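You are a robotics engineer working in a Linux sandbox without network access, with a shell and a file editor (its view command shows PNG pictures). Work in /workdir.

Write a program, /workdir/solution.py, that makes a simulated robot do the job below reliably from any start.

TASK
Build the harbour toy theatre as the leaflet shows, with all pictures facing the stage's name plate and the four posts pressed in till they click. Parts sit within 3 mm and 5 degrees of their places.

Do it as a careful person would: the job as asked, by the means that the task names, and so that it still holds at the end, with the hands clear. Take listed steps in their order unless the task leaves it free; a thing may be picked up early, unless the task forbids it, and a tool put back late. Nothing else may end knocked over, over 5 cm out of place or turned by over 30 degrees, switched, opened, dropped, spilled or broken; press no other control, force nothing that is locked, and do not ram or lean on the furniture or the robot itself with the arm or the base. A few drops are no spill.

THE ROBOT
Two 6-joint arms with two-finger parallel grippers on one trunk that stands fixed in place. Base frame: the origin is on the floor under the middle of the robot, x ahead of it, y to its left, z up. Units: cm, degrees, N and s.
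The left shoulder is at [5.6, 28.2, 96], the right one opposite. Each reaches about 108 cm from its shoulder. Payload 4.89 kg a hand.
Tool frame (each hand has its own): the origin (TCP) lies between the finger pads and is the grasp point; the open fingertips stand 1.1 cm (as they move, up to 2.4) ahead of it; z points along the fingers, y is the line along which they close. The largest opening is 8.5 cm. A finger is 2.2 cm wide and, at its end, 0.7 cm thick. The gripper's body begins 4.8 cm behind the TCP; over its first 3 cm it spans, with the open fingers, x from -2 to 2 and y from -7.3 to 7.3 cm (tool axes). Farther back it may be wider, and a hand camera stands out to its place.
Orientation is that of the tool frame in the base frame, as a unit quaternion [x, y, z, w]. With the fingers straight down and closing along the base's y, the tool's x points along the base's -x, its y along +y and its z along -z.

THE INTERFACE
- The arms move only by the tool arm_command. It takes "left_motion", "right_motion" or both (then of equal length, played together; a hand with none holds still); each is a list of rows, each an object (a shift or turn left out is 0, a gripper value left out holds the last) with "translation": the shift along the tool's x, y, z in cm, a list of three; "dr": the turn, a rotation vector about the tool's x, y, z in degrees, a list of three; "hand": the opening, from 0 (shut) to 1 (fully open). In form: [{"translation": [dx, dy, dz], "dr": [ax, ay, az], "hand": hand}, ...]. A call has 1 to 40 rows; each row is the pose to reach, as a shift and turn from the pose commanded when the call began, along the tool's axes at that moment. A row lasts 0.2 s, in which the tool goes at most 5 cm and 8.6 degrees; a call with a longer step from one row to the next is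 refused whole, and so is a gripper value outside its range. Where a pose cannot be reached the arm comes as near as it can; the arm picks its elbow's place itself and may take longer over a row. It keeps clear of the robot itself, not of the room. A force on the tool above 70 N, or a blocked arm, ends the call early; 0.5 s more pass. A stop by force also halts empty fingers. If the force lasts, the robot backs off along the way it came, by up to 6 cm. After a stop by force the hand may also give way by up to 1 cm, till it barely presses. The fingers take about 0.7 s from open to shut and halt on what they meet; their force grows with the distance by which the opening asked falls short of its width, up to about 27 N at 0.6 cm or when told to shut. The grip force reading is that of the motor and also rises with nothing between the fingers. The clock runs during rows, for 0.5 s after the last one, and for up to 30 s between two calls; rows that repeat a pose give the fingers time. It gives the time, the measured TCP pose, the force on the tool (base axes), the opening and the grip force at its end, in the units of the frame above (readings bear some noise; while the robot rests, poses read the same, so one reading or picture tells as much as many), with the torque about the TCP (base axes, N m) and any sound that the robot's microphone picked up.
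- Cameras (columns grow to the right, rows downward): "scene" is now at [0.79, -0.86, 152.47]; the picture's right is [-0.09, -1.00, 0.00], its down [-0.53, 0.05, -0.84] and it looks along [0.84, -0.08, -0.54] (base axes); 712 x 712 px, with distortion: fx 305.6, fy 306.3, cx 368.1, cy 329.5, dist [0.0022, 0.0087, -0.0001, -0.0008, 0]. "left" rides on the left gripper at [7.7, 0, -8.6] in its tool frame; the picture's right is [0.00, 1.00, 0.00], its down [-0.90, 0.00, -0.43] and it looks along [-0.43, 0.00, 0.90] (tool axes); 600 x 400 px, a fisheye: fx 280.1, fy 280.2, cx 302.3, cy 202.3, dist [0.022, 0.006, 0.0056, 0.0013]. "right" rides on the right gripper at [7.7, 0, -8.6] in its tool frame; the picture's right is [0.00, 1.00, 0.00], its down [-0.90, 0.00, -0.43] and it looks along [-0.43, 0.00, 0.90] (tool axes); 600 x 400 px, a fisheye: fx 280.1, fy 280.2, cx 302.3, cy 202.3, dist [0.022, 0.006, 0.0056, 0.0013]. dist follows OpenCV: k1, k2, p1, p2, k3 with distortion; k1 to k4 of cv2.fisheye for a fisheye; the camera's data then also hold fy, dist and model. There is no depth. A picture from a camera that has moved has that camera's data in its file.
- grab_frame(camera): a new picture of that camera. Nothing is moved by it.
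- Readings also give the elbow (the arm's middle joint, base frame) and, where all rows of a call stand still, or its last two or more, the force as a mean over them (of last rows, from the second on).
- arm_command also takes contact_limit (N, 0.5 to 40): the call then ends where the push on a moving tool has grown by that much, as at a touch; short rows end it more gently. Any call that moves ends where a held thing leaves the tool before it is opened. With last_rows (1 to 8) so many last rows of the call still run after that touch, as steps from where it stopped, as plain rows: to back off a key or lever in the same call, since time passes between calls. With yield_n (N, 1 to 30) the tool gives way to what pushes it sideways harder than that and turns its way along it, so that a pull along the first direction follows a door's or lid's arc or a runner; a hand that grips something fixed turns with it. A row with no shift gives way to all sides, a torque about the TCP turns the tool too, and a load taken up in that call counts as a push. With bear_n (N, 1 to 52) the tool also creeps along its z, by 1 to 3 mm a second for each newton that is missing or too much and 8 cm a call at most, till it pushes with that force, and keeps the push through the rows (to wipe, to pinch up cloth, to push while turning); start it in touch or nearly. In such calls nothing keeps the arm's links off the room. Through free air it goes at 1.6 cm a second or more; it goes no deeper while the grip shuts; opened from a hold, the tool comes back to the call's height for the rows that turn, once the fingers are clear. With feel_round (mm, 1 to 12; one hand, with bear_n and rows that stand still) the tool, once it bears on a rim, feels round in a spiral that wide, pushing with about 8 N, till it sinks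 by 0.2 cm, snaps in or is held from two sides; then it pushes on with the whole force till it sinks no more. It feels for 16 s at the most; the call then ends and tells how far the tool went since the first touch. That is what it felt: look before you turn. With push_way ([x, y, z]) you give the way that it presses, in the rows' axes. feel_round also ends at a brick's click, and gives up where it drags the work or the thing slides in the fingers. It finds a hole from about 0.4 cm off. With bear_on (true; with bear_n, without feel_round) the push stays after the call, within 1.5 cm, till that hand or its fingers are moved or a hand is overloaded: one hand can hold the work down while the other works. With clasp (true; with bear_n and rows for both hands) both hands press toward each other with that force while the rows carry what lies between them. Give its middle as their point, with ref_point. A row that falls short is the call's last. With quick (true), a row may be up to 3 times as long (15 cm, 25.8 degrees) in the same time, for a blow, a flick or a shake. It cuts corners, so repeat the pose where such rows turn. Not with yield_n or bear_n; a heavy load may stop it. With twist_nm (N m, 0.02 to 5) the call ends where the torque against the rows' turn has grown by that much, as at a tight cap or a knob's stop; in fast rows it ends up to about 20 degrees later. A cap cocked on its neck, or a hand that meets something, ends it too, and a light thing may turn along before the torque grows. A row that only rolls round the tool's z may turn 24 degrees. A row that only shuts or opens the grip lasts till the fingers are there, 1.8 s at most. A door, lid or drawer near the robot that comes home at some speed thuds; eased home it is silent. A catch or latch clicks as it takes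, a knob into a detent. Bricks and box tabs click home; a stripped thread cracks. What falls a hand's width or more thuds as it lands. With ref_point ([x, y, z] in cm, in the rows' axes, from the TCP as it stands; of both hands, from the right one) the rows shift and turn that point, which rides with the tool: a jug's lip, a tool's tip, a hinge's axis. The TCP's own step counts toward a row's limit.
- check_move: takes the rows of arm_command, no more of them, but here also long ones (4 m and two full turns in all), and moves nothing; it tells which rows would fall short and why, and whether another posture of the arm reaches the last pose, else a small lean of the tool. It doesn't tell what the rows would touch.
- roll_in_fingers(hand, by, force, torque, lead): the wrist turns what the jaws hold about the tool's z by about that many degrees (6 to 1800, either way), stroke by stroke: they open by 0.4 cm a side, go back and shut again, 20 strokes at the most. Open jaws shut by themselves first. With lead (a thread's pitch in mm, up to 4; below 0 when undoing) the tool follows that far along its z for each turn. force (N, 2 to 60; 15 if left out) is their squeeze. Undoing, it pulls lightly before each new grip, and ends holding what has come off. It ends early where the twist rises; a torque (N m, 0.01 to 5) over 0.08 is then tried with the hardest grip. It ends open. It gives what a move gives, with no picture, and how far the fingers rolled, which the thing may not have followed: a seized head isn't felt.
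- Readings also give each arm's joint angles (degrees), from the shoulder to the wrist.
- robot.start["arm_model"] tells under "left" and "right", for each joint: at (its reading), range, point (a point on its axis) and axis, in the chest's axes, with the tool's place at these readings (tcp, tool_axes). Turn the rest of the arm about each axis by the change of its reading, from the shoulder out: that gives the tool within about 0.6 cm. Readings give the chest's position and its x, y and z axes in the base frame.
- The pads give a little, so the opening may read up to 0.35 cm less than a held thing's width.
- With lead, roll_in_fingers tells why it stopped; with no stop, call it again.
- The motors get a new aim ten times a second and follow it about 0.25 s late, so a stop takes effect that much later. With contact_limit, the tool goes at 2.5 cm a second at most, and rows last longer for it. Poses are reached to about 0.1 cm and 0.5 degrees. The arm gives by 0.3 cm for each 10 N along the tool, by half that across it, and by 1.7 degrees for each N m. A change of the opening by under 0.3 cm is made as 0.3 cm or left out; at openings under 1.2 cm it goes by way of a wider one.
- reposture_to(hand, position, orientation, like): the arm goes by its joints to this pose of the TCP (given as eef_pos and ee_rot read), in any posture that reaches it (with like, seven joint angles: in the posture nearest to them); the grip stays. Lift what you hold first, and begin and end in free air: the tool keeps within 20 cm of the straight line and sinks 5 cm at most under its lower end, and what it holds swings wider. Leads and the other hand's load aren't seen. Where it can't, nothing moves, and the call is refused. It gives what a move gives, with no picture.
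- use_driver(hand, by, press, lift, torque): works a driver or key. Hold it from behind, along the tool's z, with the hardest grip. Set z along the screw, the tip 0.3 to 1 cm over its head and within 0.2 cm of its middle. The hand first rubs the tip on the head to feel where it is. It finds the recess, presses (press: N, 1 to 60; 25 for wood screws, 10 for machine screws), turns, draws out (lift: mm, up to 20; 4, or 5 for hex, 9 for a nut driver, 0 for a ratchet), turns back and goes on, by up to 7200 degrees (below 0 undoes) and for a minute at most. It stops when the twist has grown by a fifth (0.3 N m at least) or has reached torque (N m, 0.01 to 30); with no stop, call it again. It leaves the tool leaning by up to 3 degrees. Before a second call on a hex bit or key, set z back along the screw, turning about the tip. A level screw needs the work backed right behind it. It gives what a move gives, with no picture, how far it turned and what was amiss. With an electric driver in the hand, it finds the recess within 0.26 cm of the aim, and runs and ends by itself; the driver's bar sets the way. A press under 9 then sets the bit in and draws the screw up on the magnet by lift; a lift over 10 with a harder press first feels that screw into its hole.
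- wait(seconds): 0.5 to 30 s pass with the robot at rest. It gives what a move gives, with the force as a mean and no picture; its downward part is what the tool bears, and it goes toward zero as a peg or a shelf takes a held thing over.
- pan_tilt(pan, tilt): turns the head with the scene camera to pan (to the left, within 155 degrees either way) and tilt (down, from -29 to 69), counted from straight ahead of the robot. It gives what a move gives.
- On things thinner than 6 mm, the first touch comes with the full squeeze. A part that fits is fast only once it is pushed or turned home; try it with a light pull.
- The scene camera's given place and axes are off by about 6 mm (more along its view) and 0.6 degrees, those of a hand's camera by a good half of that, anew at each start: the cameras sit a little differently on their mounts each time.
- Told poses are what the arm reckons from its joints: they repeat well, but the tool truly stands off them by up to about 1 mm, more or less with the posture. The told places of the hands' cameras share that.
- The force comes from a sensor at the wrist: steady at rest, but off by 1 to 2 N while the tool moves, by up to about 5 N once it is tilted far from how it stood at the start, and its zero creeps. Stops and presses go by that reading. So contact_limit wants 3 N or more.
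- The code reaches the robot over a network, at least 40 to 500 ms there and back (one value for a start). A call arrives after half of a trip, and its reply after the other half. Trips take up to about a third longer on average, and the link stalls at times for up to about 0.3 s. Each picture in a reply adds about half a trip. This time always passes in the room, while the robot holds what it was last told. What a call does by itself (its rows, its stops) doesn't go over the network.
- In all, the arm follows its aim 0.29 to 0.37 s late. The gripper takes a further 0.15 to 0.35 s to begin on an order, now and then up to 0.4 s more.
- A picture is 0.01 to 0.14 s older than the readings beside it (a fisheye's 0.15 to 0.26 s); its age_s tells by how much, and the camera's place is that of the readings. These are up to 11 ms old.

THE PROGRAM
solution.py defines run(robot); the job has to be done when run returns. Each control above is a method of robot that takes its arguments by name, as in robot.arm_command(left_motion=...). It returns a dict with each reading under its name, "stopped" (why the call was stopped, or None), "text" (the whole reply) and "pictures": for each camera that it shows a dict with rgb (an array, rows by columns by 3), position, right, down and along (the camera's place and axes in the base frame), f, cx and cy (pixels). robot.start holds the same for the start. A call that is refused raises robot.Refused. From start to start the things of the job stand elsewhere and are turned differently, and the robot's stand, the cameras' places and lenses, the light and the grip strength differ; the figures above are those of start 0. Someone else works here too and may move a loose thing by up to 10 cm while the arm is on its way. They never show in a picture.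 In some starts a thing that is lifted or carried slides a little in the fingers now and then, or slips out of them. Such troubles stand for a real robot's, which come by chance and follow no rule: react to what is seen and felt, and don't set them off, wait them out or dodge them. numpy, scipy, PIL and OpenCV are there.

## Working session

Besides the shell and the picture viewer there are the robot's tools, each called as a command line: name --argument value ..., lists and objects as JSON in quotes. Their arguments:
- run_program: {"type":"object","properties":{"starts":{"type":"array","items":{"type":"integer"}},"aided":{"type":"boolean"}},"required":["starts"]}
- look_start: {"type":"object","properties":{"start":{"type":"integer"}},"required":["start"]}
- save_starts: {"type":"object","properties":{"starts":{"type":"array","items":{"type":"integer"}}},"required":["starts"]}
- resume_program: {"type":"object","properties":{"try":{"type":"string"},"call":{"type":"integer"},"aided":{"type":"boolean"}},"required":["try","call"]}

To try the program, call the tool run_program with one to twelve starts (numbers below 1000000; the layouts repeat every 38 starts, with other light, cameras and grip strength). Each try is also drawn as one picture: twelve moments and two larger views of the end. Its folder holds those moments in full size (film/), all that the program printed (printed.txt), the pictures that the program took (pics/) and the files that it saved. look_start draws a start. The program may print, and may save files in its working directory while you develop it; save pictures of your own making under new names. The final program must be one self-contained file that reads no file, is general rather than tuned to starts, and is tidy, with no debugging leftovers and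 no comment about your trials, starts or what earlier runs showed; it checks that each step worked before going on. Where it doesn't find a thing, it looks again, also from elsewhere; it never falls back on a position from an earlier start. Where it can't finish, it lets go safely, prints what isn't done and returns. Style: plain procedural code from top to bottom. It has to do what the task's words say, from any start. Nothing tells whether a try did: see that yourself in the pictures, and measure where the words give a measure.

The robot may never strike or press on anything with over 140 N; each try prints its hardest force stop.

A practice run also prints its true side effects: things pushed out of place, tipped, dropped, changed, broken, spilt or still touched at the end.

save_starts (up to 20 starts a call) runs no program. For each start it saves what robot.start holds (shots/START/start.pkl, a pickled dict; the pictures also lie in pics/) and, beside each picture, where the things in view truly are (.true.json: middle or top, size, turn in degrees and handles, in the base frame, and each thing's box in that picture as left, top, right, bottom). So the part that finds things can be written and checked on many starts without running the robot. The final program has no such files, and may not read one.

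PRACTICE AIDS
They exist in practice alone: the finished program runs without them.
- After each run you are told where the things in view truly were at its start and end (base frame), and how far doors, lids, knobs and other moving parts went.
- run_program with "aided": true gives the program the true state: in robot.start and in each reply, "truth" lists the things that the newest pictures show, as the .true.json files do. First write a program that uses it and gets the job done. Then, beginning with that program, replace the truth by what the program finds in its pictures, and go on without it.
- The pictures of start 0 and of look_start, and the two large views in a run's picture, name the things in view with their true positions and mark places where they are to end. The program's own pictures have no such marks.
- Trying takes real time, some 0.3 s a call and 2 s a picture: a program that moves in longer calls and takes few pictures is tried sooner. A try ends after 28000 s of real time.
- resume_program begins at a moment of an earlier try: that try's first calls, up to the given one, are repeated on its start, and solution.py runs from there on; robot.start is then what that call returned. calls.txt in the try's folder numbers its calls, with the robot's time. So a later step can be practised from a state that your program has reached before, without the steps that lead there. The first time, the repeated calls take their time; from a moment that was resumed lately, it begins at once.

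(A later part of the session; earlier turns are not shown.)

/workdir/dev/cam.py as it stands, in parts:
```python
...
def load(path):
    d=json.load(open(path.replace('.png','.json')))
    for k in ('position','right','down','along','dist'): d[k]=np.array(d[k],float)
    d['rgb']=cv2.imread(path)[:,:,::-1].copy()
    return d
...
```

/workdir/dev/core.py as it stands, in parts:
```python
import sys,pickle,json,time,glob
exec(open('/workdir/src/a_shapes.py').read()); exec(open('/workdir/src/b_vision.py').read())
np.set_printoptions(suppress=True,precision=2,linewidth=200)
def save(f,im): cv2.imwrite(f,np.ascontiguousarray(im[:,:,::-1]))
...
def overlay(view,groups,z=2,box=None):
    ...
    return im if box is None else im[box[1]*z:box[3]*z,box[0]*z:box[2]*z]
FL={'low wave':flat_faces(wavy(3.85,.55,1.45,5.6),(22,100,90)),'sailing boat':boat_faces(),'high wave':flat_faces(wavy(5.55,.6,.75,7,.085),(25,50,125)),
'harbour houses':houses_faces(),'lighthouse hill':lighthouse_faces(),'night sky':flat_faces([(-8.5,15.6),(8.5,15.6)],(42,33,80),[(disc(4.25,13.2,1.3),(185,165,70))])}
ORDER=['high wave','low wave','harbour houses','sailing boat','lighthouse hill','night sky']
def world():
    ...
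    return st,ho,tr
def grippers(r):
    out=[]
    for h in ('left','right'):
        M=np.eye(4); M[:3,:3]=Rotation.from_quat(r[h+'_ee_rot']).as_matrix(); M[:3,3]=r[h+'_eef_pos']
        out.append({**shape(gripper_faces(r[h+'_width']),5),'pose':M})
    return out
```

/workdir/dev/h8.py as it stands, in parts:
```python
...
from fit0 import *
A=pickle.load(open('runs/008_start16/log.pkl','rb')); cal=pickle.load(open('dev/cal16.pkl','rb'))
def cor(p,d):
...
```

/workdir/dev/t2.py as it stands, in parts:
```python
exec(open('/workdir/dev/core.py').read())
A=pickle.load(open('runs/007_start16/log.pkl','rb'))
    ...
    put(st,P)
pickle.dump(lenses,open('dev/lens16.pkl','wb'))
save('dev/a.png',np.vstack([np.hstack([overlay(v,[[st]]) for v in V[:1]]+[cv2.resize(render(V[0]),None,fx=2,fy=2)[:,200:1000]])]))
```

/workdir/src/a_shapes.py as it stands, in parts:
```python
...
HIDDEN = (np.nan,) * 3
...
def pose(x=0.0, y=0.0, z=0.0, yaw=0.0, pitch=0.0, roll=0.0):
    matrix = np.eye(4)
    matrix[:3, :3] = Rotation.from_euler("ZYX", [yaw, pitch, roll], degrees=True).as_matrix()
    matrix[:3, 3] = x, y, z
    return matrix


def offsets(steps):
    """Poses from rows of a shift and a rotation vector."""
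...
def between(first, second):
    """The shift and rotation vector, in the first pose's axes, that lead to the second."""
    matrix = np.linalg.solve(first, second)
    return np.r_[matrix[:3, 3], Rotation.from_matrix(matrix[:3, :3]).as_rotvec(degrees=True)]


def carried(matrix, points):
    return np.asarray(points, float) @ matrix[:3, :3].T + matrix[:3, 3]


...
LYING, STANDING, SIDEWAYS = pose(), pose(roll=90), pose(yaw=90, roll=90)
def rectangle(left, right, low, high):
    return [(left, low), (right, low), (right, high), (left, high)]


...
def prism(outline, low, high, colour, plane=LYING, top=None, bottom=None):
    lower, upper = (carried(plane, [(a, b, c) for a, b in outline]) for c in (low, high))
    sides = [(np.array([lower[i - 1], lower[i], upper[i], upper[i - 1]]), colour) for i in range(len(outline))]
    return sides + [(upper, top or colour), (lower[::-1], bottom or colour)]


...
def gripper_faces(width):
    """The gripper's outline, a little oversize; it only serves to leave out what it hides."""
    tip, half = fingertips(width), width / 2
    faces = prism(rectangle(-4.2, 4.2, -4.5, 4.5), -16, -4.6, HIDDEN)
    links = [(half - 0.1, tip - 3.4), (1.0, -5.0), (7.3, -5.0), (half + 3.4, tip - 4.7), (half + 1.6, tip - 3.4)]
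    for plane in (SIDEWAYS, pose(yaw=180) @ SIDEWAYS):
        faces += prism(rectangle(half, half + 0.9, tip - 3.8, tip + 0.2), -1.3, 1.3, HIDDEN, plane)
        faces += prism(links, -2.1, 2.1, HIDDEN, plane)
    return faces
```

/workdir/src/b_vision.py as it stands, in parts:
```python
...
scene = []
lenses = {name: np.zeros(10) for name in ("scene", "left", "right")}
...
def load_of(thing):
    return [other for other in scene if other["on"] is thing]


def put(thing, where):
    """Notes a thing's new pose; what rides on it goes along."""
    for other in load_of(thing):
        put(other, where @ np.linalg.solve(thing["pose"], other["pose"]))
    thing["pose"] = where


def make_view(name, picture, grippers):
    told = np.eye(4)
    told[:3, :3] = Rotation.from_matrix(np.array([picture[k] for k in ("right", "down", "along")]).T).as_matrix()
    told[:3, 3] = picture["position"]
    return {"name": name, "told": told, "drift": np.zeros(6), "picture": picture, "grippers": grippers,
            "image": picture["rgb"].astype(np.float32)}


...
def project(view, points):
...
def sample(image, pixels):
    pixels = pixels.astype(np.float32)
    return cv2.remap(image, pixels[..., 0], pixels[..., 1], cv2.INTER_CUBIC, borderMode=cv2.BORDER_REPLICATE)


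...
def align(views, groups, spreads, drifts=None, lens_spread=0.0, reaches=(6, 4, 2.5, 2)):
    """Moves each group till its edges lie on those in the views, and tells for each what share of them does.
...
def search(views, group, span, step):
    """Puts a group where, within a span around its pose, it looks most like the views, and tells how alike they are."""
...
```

View /workdir/dev/a.png

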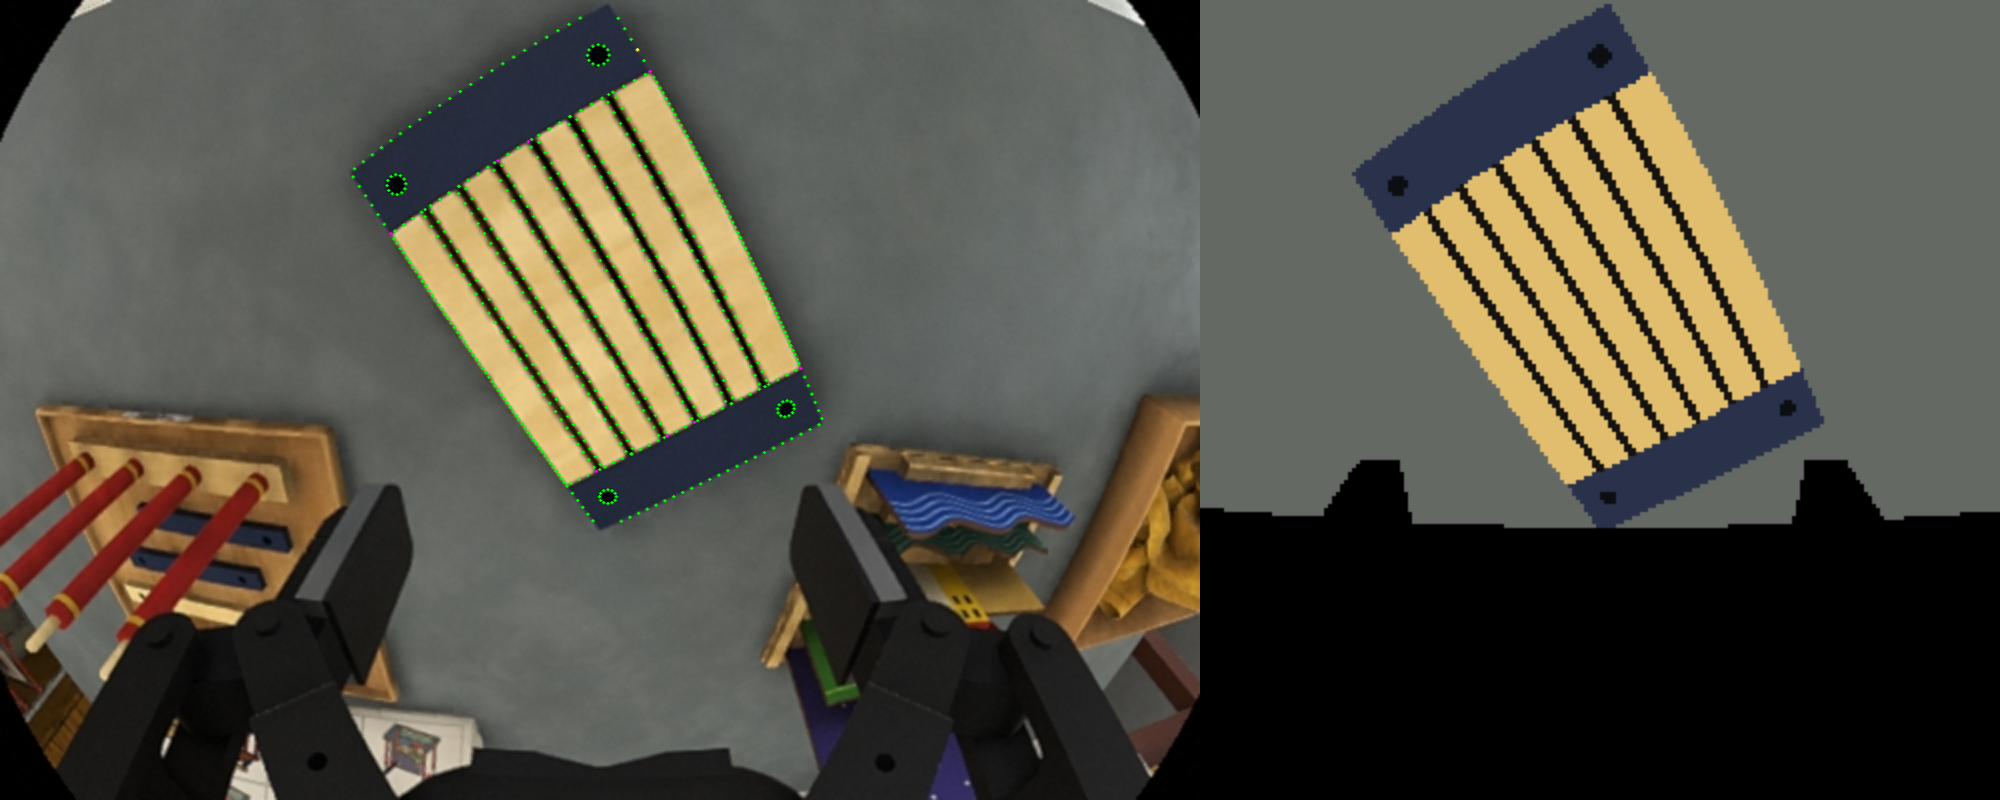

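```bash
cd /workdir && python3 - <<'E'
s=open('src/a_shapes.py').read()
s=s.replace("faces = prism(rectangle(-4.2, 4.2, -4.5, 4.5), -16, -4.6, HIDDEN)","faces = prism(rectangle(-1.7, 1.7, -4, 4), -7, -4.7, HIDDEN) + prism(rectangle(-3.9, 3.9, -4, 4), -16, -6.5, HIDDEN)")
s=s.replace("prism(links, -2.1, 2.1, HIDDEN, plane)","prism(links, -1.7, 1.7, HIDDEN, plane)").replace("tip - 3.8, tip + 0.2), -1.3, 1.3","tip - 3.8, tip + 0.15), -1.2, 1.2")
open('src/a_shapes.py','w').write(s)
E
cat > dev/t3.py <<'E'
exec(open('/workdir/dev/core.py').read())
A=pickle.load(open('runs/008_start16/log.pkl','rb')); lenses.update(pickle.load(open('dev/lens16.pkl','rb')))
def V(i): return make_view(A[i][1],A[i][2],grippers(A[i][4]))
def show(t): return t['pose'][:3,3],Rotation.from_matrix(t['pose'][:3,:3]).as_euler('ZYX',degrees=True)
st,ho,tr=world(); put(st,pose(79.6,-2.2,76,30))
v=V(0); t0=time.time()
print(search([v],[ho]+load_of(ho),(12,12,0,0,0,25),1.5),show(ho),time.time()-t0)
print(align([v],[[ho]+load_of(ho)],[(1,1,.2,.2,.2,3)]),show(ho),time.time()-t0)
for t in A[0][3]:
    if 'flat' in t['name'] or 'holder' in t['name']: print(t['name'],t['centre'],t['yaw'])
ims=[overlay(v,[[ho]+load_of(ho)],3,(150,80,450,380))]
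for f in load_of(ho):
    P=f['pose'].copy(); print(f['name'],align([v],[[f]],[(.3,.1,.1,2,.3,.5)],reaches=(4,2.5,2)),between(P,f['pose']))
ims.append(overlay(v,[[ho]+load_of(ho)],3,(150,80,450,380)))
save('dev/a.png',np.hstack(ims))
ims=[]
for i,n,gx,gh in ((2,'low wave',-4.2,3),(5,'sailing boat',-2.8,9),(8,'high wave',.7,4.6),(11,'harbour houses',2,8),(14,'lighthouse hill',-5.7,11.5),(17,'night sky',-3,13.6)):
    f=[t for t in scene if t['name']==n][0]; f['on']=None; a,b=V(i),V(i+1); T=a['grippers'][0]['pose']
    P=T@np.linalg.inv(pose(gx,0,gh+2.4,180,180)); put(f,P@offsets([.6,0,-.5,0,5,0])); t0=time.time()
    sc=search([a,b],[f],(1.5,0,1.5,0,15,0),.5); d0=between(P,f['pose'])
    q=align([a,b],[[f]],[(.5,.1,.5,.3,3,.3)],[np.zeros(6),(.1,.1,.1,.05,.05,.05)])
    print(n,round(sc,2),d0,q,between(P,f['pose']),b['drift'],round(time.time()-t0,1))
    ims.append(np.hstack([overlay(a,[[f]],2,(270,0,330,370)),overlay(b,[[f]],2,(170,0,450,370))])); scene.remove(f) if False else put(f,pose(0,0,0))
save('dev/b.png',np.vstack([np.hstack(ims[:3]),np.hstack(ims[3:])]))
E
python3 dev/t3.py
```

```text
0.8456487226186359 (array([85.81, 24.62, 74.  ]), array([-97.21,   0.  ,   0.  ])) 0.25508809089660645
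[0.68] (array([85.87, 24.56, 73.95]), array([-97.3 ,  -0.14,  -0.04])) 0.3187394142150879
low wave flat [80.7, 25.3, 76.8] -97.0
sailing boat flat [87.6, 24.4, 80.5] -97.0
high wave flat [77.2, 25.7, 78.0] -97.0
harbour houses flat [84.1, 24.8, 79.9] -97.0
lighthouse hill flat [91.1, 23.9, 81.7] -97.0
night sky flat [94.6, 23.5, 82.4] -97.0
scenery holder [85.9, 24.6, 74.9] -97.0
high wave [0.52] [ 0.   -0.01 -0.   -0.3  -0.01  0.03]
low wave [0.55] [-0.02 -0.   -0.01  0.16 -0.    0.02]
harbour houses [0.67] [ 0.02  0.    0.01  0.03 -0.01 -0.04]
sailing boat [0.53] [-0.1   0.    0.   -0.17 -0.1   0.12]
lighthouse hill [0.79] [ 0.    0.   -0.01  0.16 -0.   -0.06]
night sky [0.91] [ 0.    0.01  0.   -0.05 -0.01 -0.15]
low wave 0.77 [ 0.2   0.   -0.09  0.    0.52  0.  ] [0.71] [-0.   -0.02  0.    0.11 -0.16  0.2 ] [ 0.01  0.01 -0.12  0.01  0.    0.  ] 0.1
sailing boat 0.81 [-0.06 -0.   -0.13  0.    0.49  0.  ] [0.75] [-0.04 -0.02 -0.03  0.19 -0.43 -0.13] [ 0.   -0.01 -0.03  0.    0.01 -0.  ] 0.1
high wave 0.72 [ 0.31 -0.   -0.29 -0.   -3.31 -0.  ] [0.47] [ 0.16 -0.04 -0.22  0.02 -3.6   0.2 ] [-0.03  0.01  0.03 -0.   -0.   -0.  ] 0.2
harbour houses 0.79 [ 0.08  0.   -0.02 -0.    1.05 -0.  ] [0.86] [-0.03 -0.02  0.04  0.14  0.11  0.17] [ 0.05  0.01  0.01 -0.01 -0.01  0.  ] 0.2
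lighthouse hill 0.68 [ 0.02 -0.   -0.01  0.    0.04 -0.  ] [0.63] [ 0.    0.03  0.06  0.08 -0.28  0.09] [ 0.05  0.04 -0.04 -0.    0.    0.  ] 0.2
night sky 0.76 [ 0.19 -0.   -0.15 -0.    0.08 -0.  ] [0.73] [ 0.03 -0.03 -0.03  0.09  0.24 -0.05] [-0.01 -0.   -0.04  0.    0.   -0.  ] 0.2
```

View /workdir/dev/a.png

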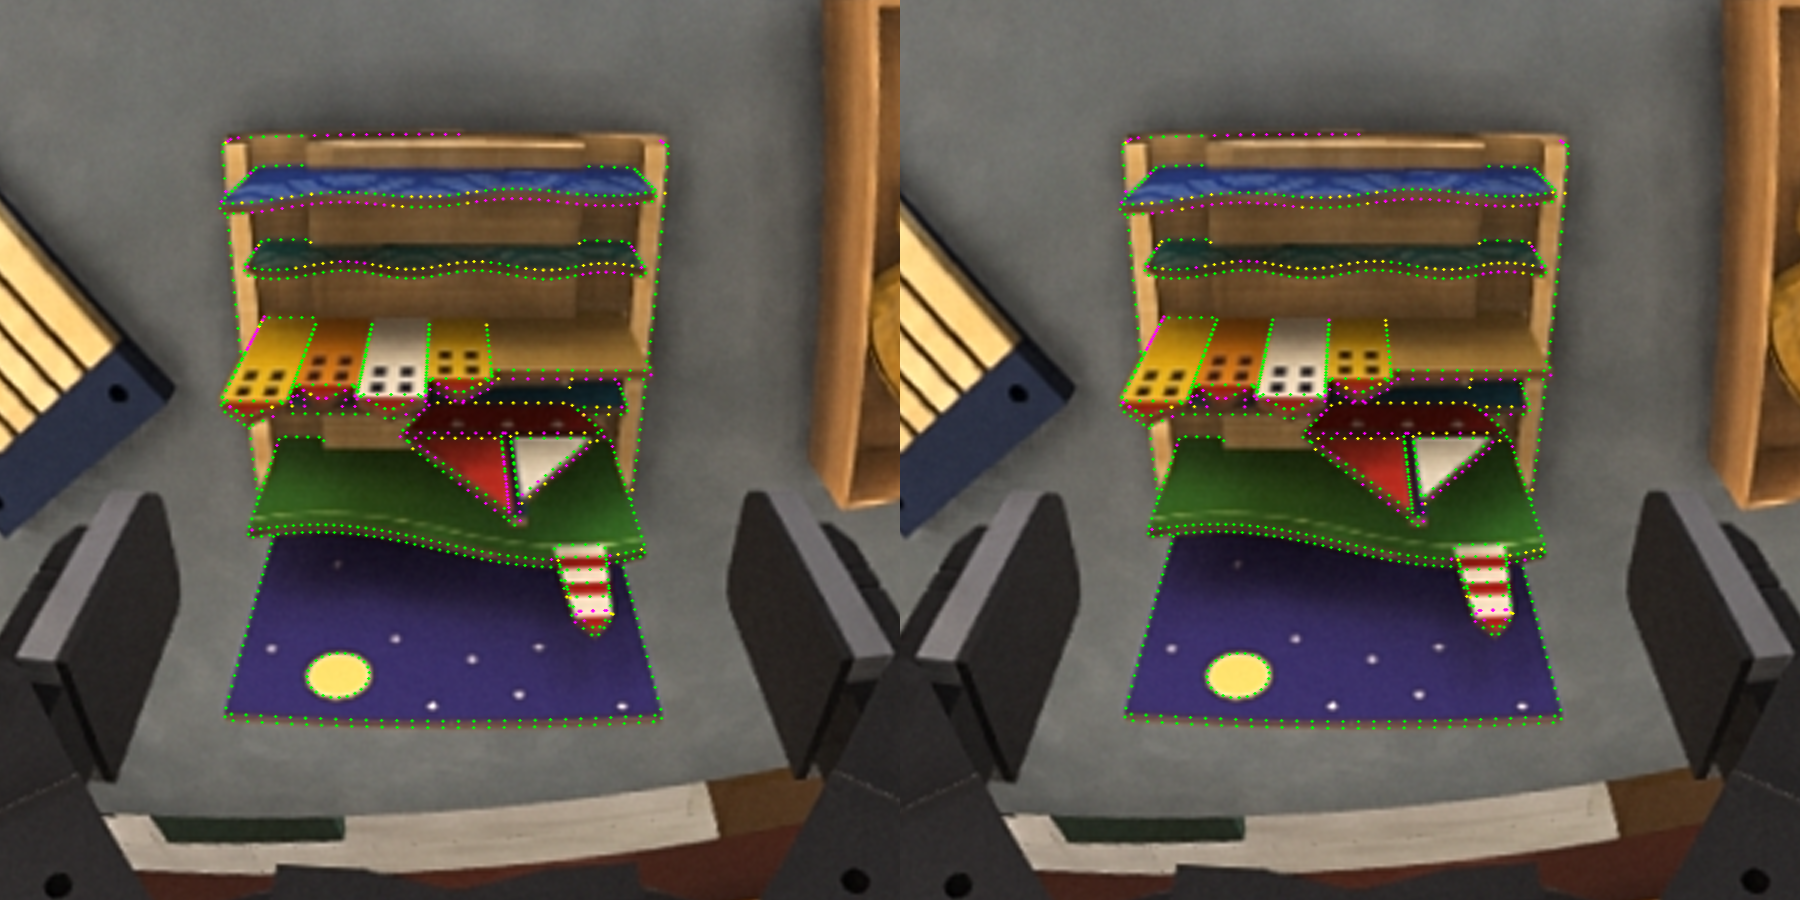

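View /workdir/dev/b.png

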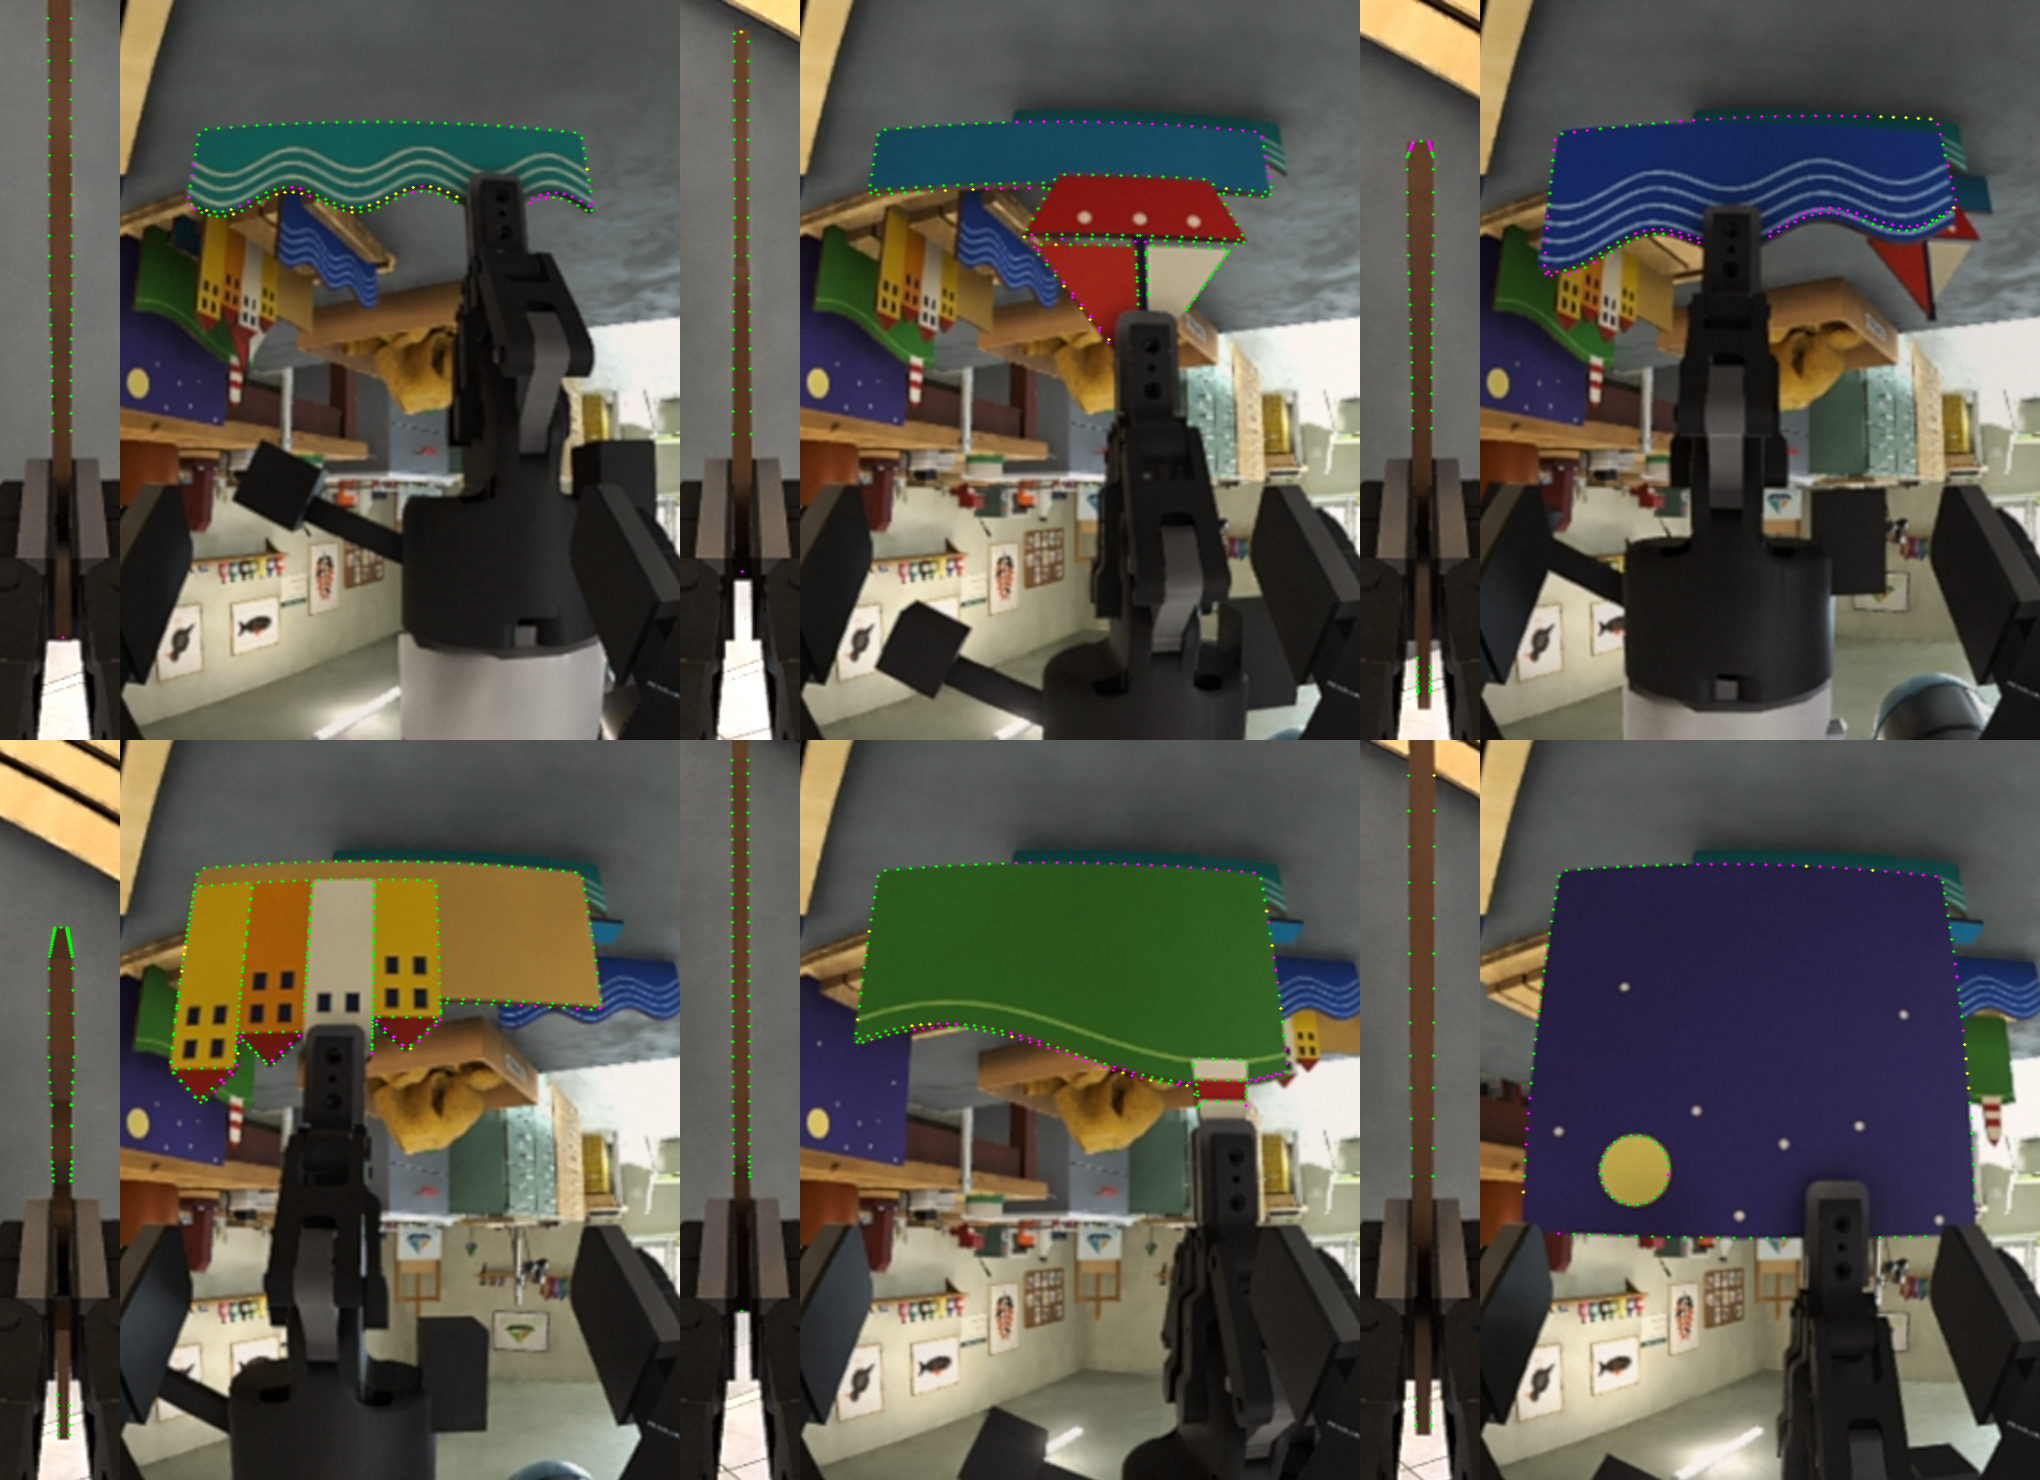

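```bash
cd /workdir && cat >> dev/core.py <<'E'
def ortho(view,M,x0,x1,y0,y1,res=.02,h=0,step=1):
    xs=np.arange(x0,x1,res); ys=np.arange(y1,y0,-res); G=np.stack([*np.meshgrid(xs,ys),np.full((len(ys),len(xs)),h)],-1)
    im=sample(view['image'],project(view,carried(M,G))).clip(0,255).astype(np.uint8); ov=im.copy()
    for x in np.arange(np.ceil(x0),x1,step): cv2.line(ov,(int((x-x0)/res),0),(int((x-x0)/res),len(ys)),(255,255,255),1)
    for y in np.arange(np.ceil(y0),y1,step): cv2.line(ov,(0,int((y1-y)/res)),(len(xs),int((y1-y)/res)),(255,255,255),1)
    im=cv2.addWeighted(im,.75,ov,.25,0)
    for x in np.arange(np.ceil(x0/2)*2,x1,2): cv2.putText(im,f'{x:.0f}',(int((x-x0)/res)-5,len(ys)-3),0,.4,(255,255,0),1)
    for y in np.arange(np.ceil(y0/2)*2,y1,2): cv2.putText(im,f'{y:.0f}',(0,int((y1-y)/res)+4),0,.4,(255,255,0),1)
    return im
E
cat > dev/t4.py <<'E'
exec(open('/workdir/dev/core.py').read())
A=pickle.load(open('runs/008_start16/log.pkl','rb')); lenses.update(pickle.load(open('dev/lens16.pkl','rb')))
B=pickle.load(open('runs/007_start16/log.pkl','rb'))
def V(l): return make_view(l[1],l[2],grippers(l[4]))
ims=[]
a,b=V(A[8]),V(A[9]); P=a['grippers'][0]['pose']@np.linalg.inv(pose(.7,0,7,180,180)); ims.append(ortho(b,P@STANDING,-10,10,-1,8,h=.2))
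a,b=V(B[46]),V(B[47]); T=a['grippers'][0]['pose']; G=V(B[45])['grippers'][0]['pose']; H=pose(85.87,24.56,74,-97.3)@pose(0,-8.75,.6); P=T@np.linalg.inv(G)@H; ims.append(ortho(b,P@STANDING,-10,10,-1,8,h=.2))
ims.append(ortho(V(A[6]),H@STANDING,-10,10,-1,8,h=.2)); ims.append(ortho(V(A[3]),H@STANDING,-10,10,-1,8,h=.2))
save('dev/a.png',np.vstack([np.hstack(ims[:2]),np.hstack(ims[2:])]))
E
python3 dev/t4.py
```

```text
(no output)
```

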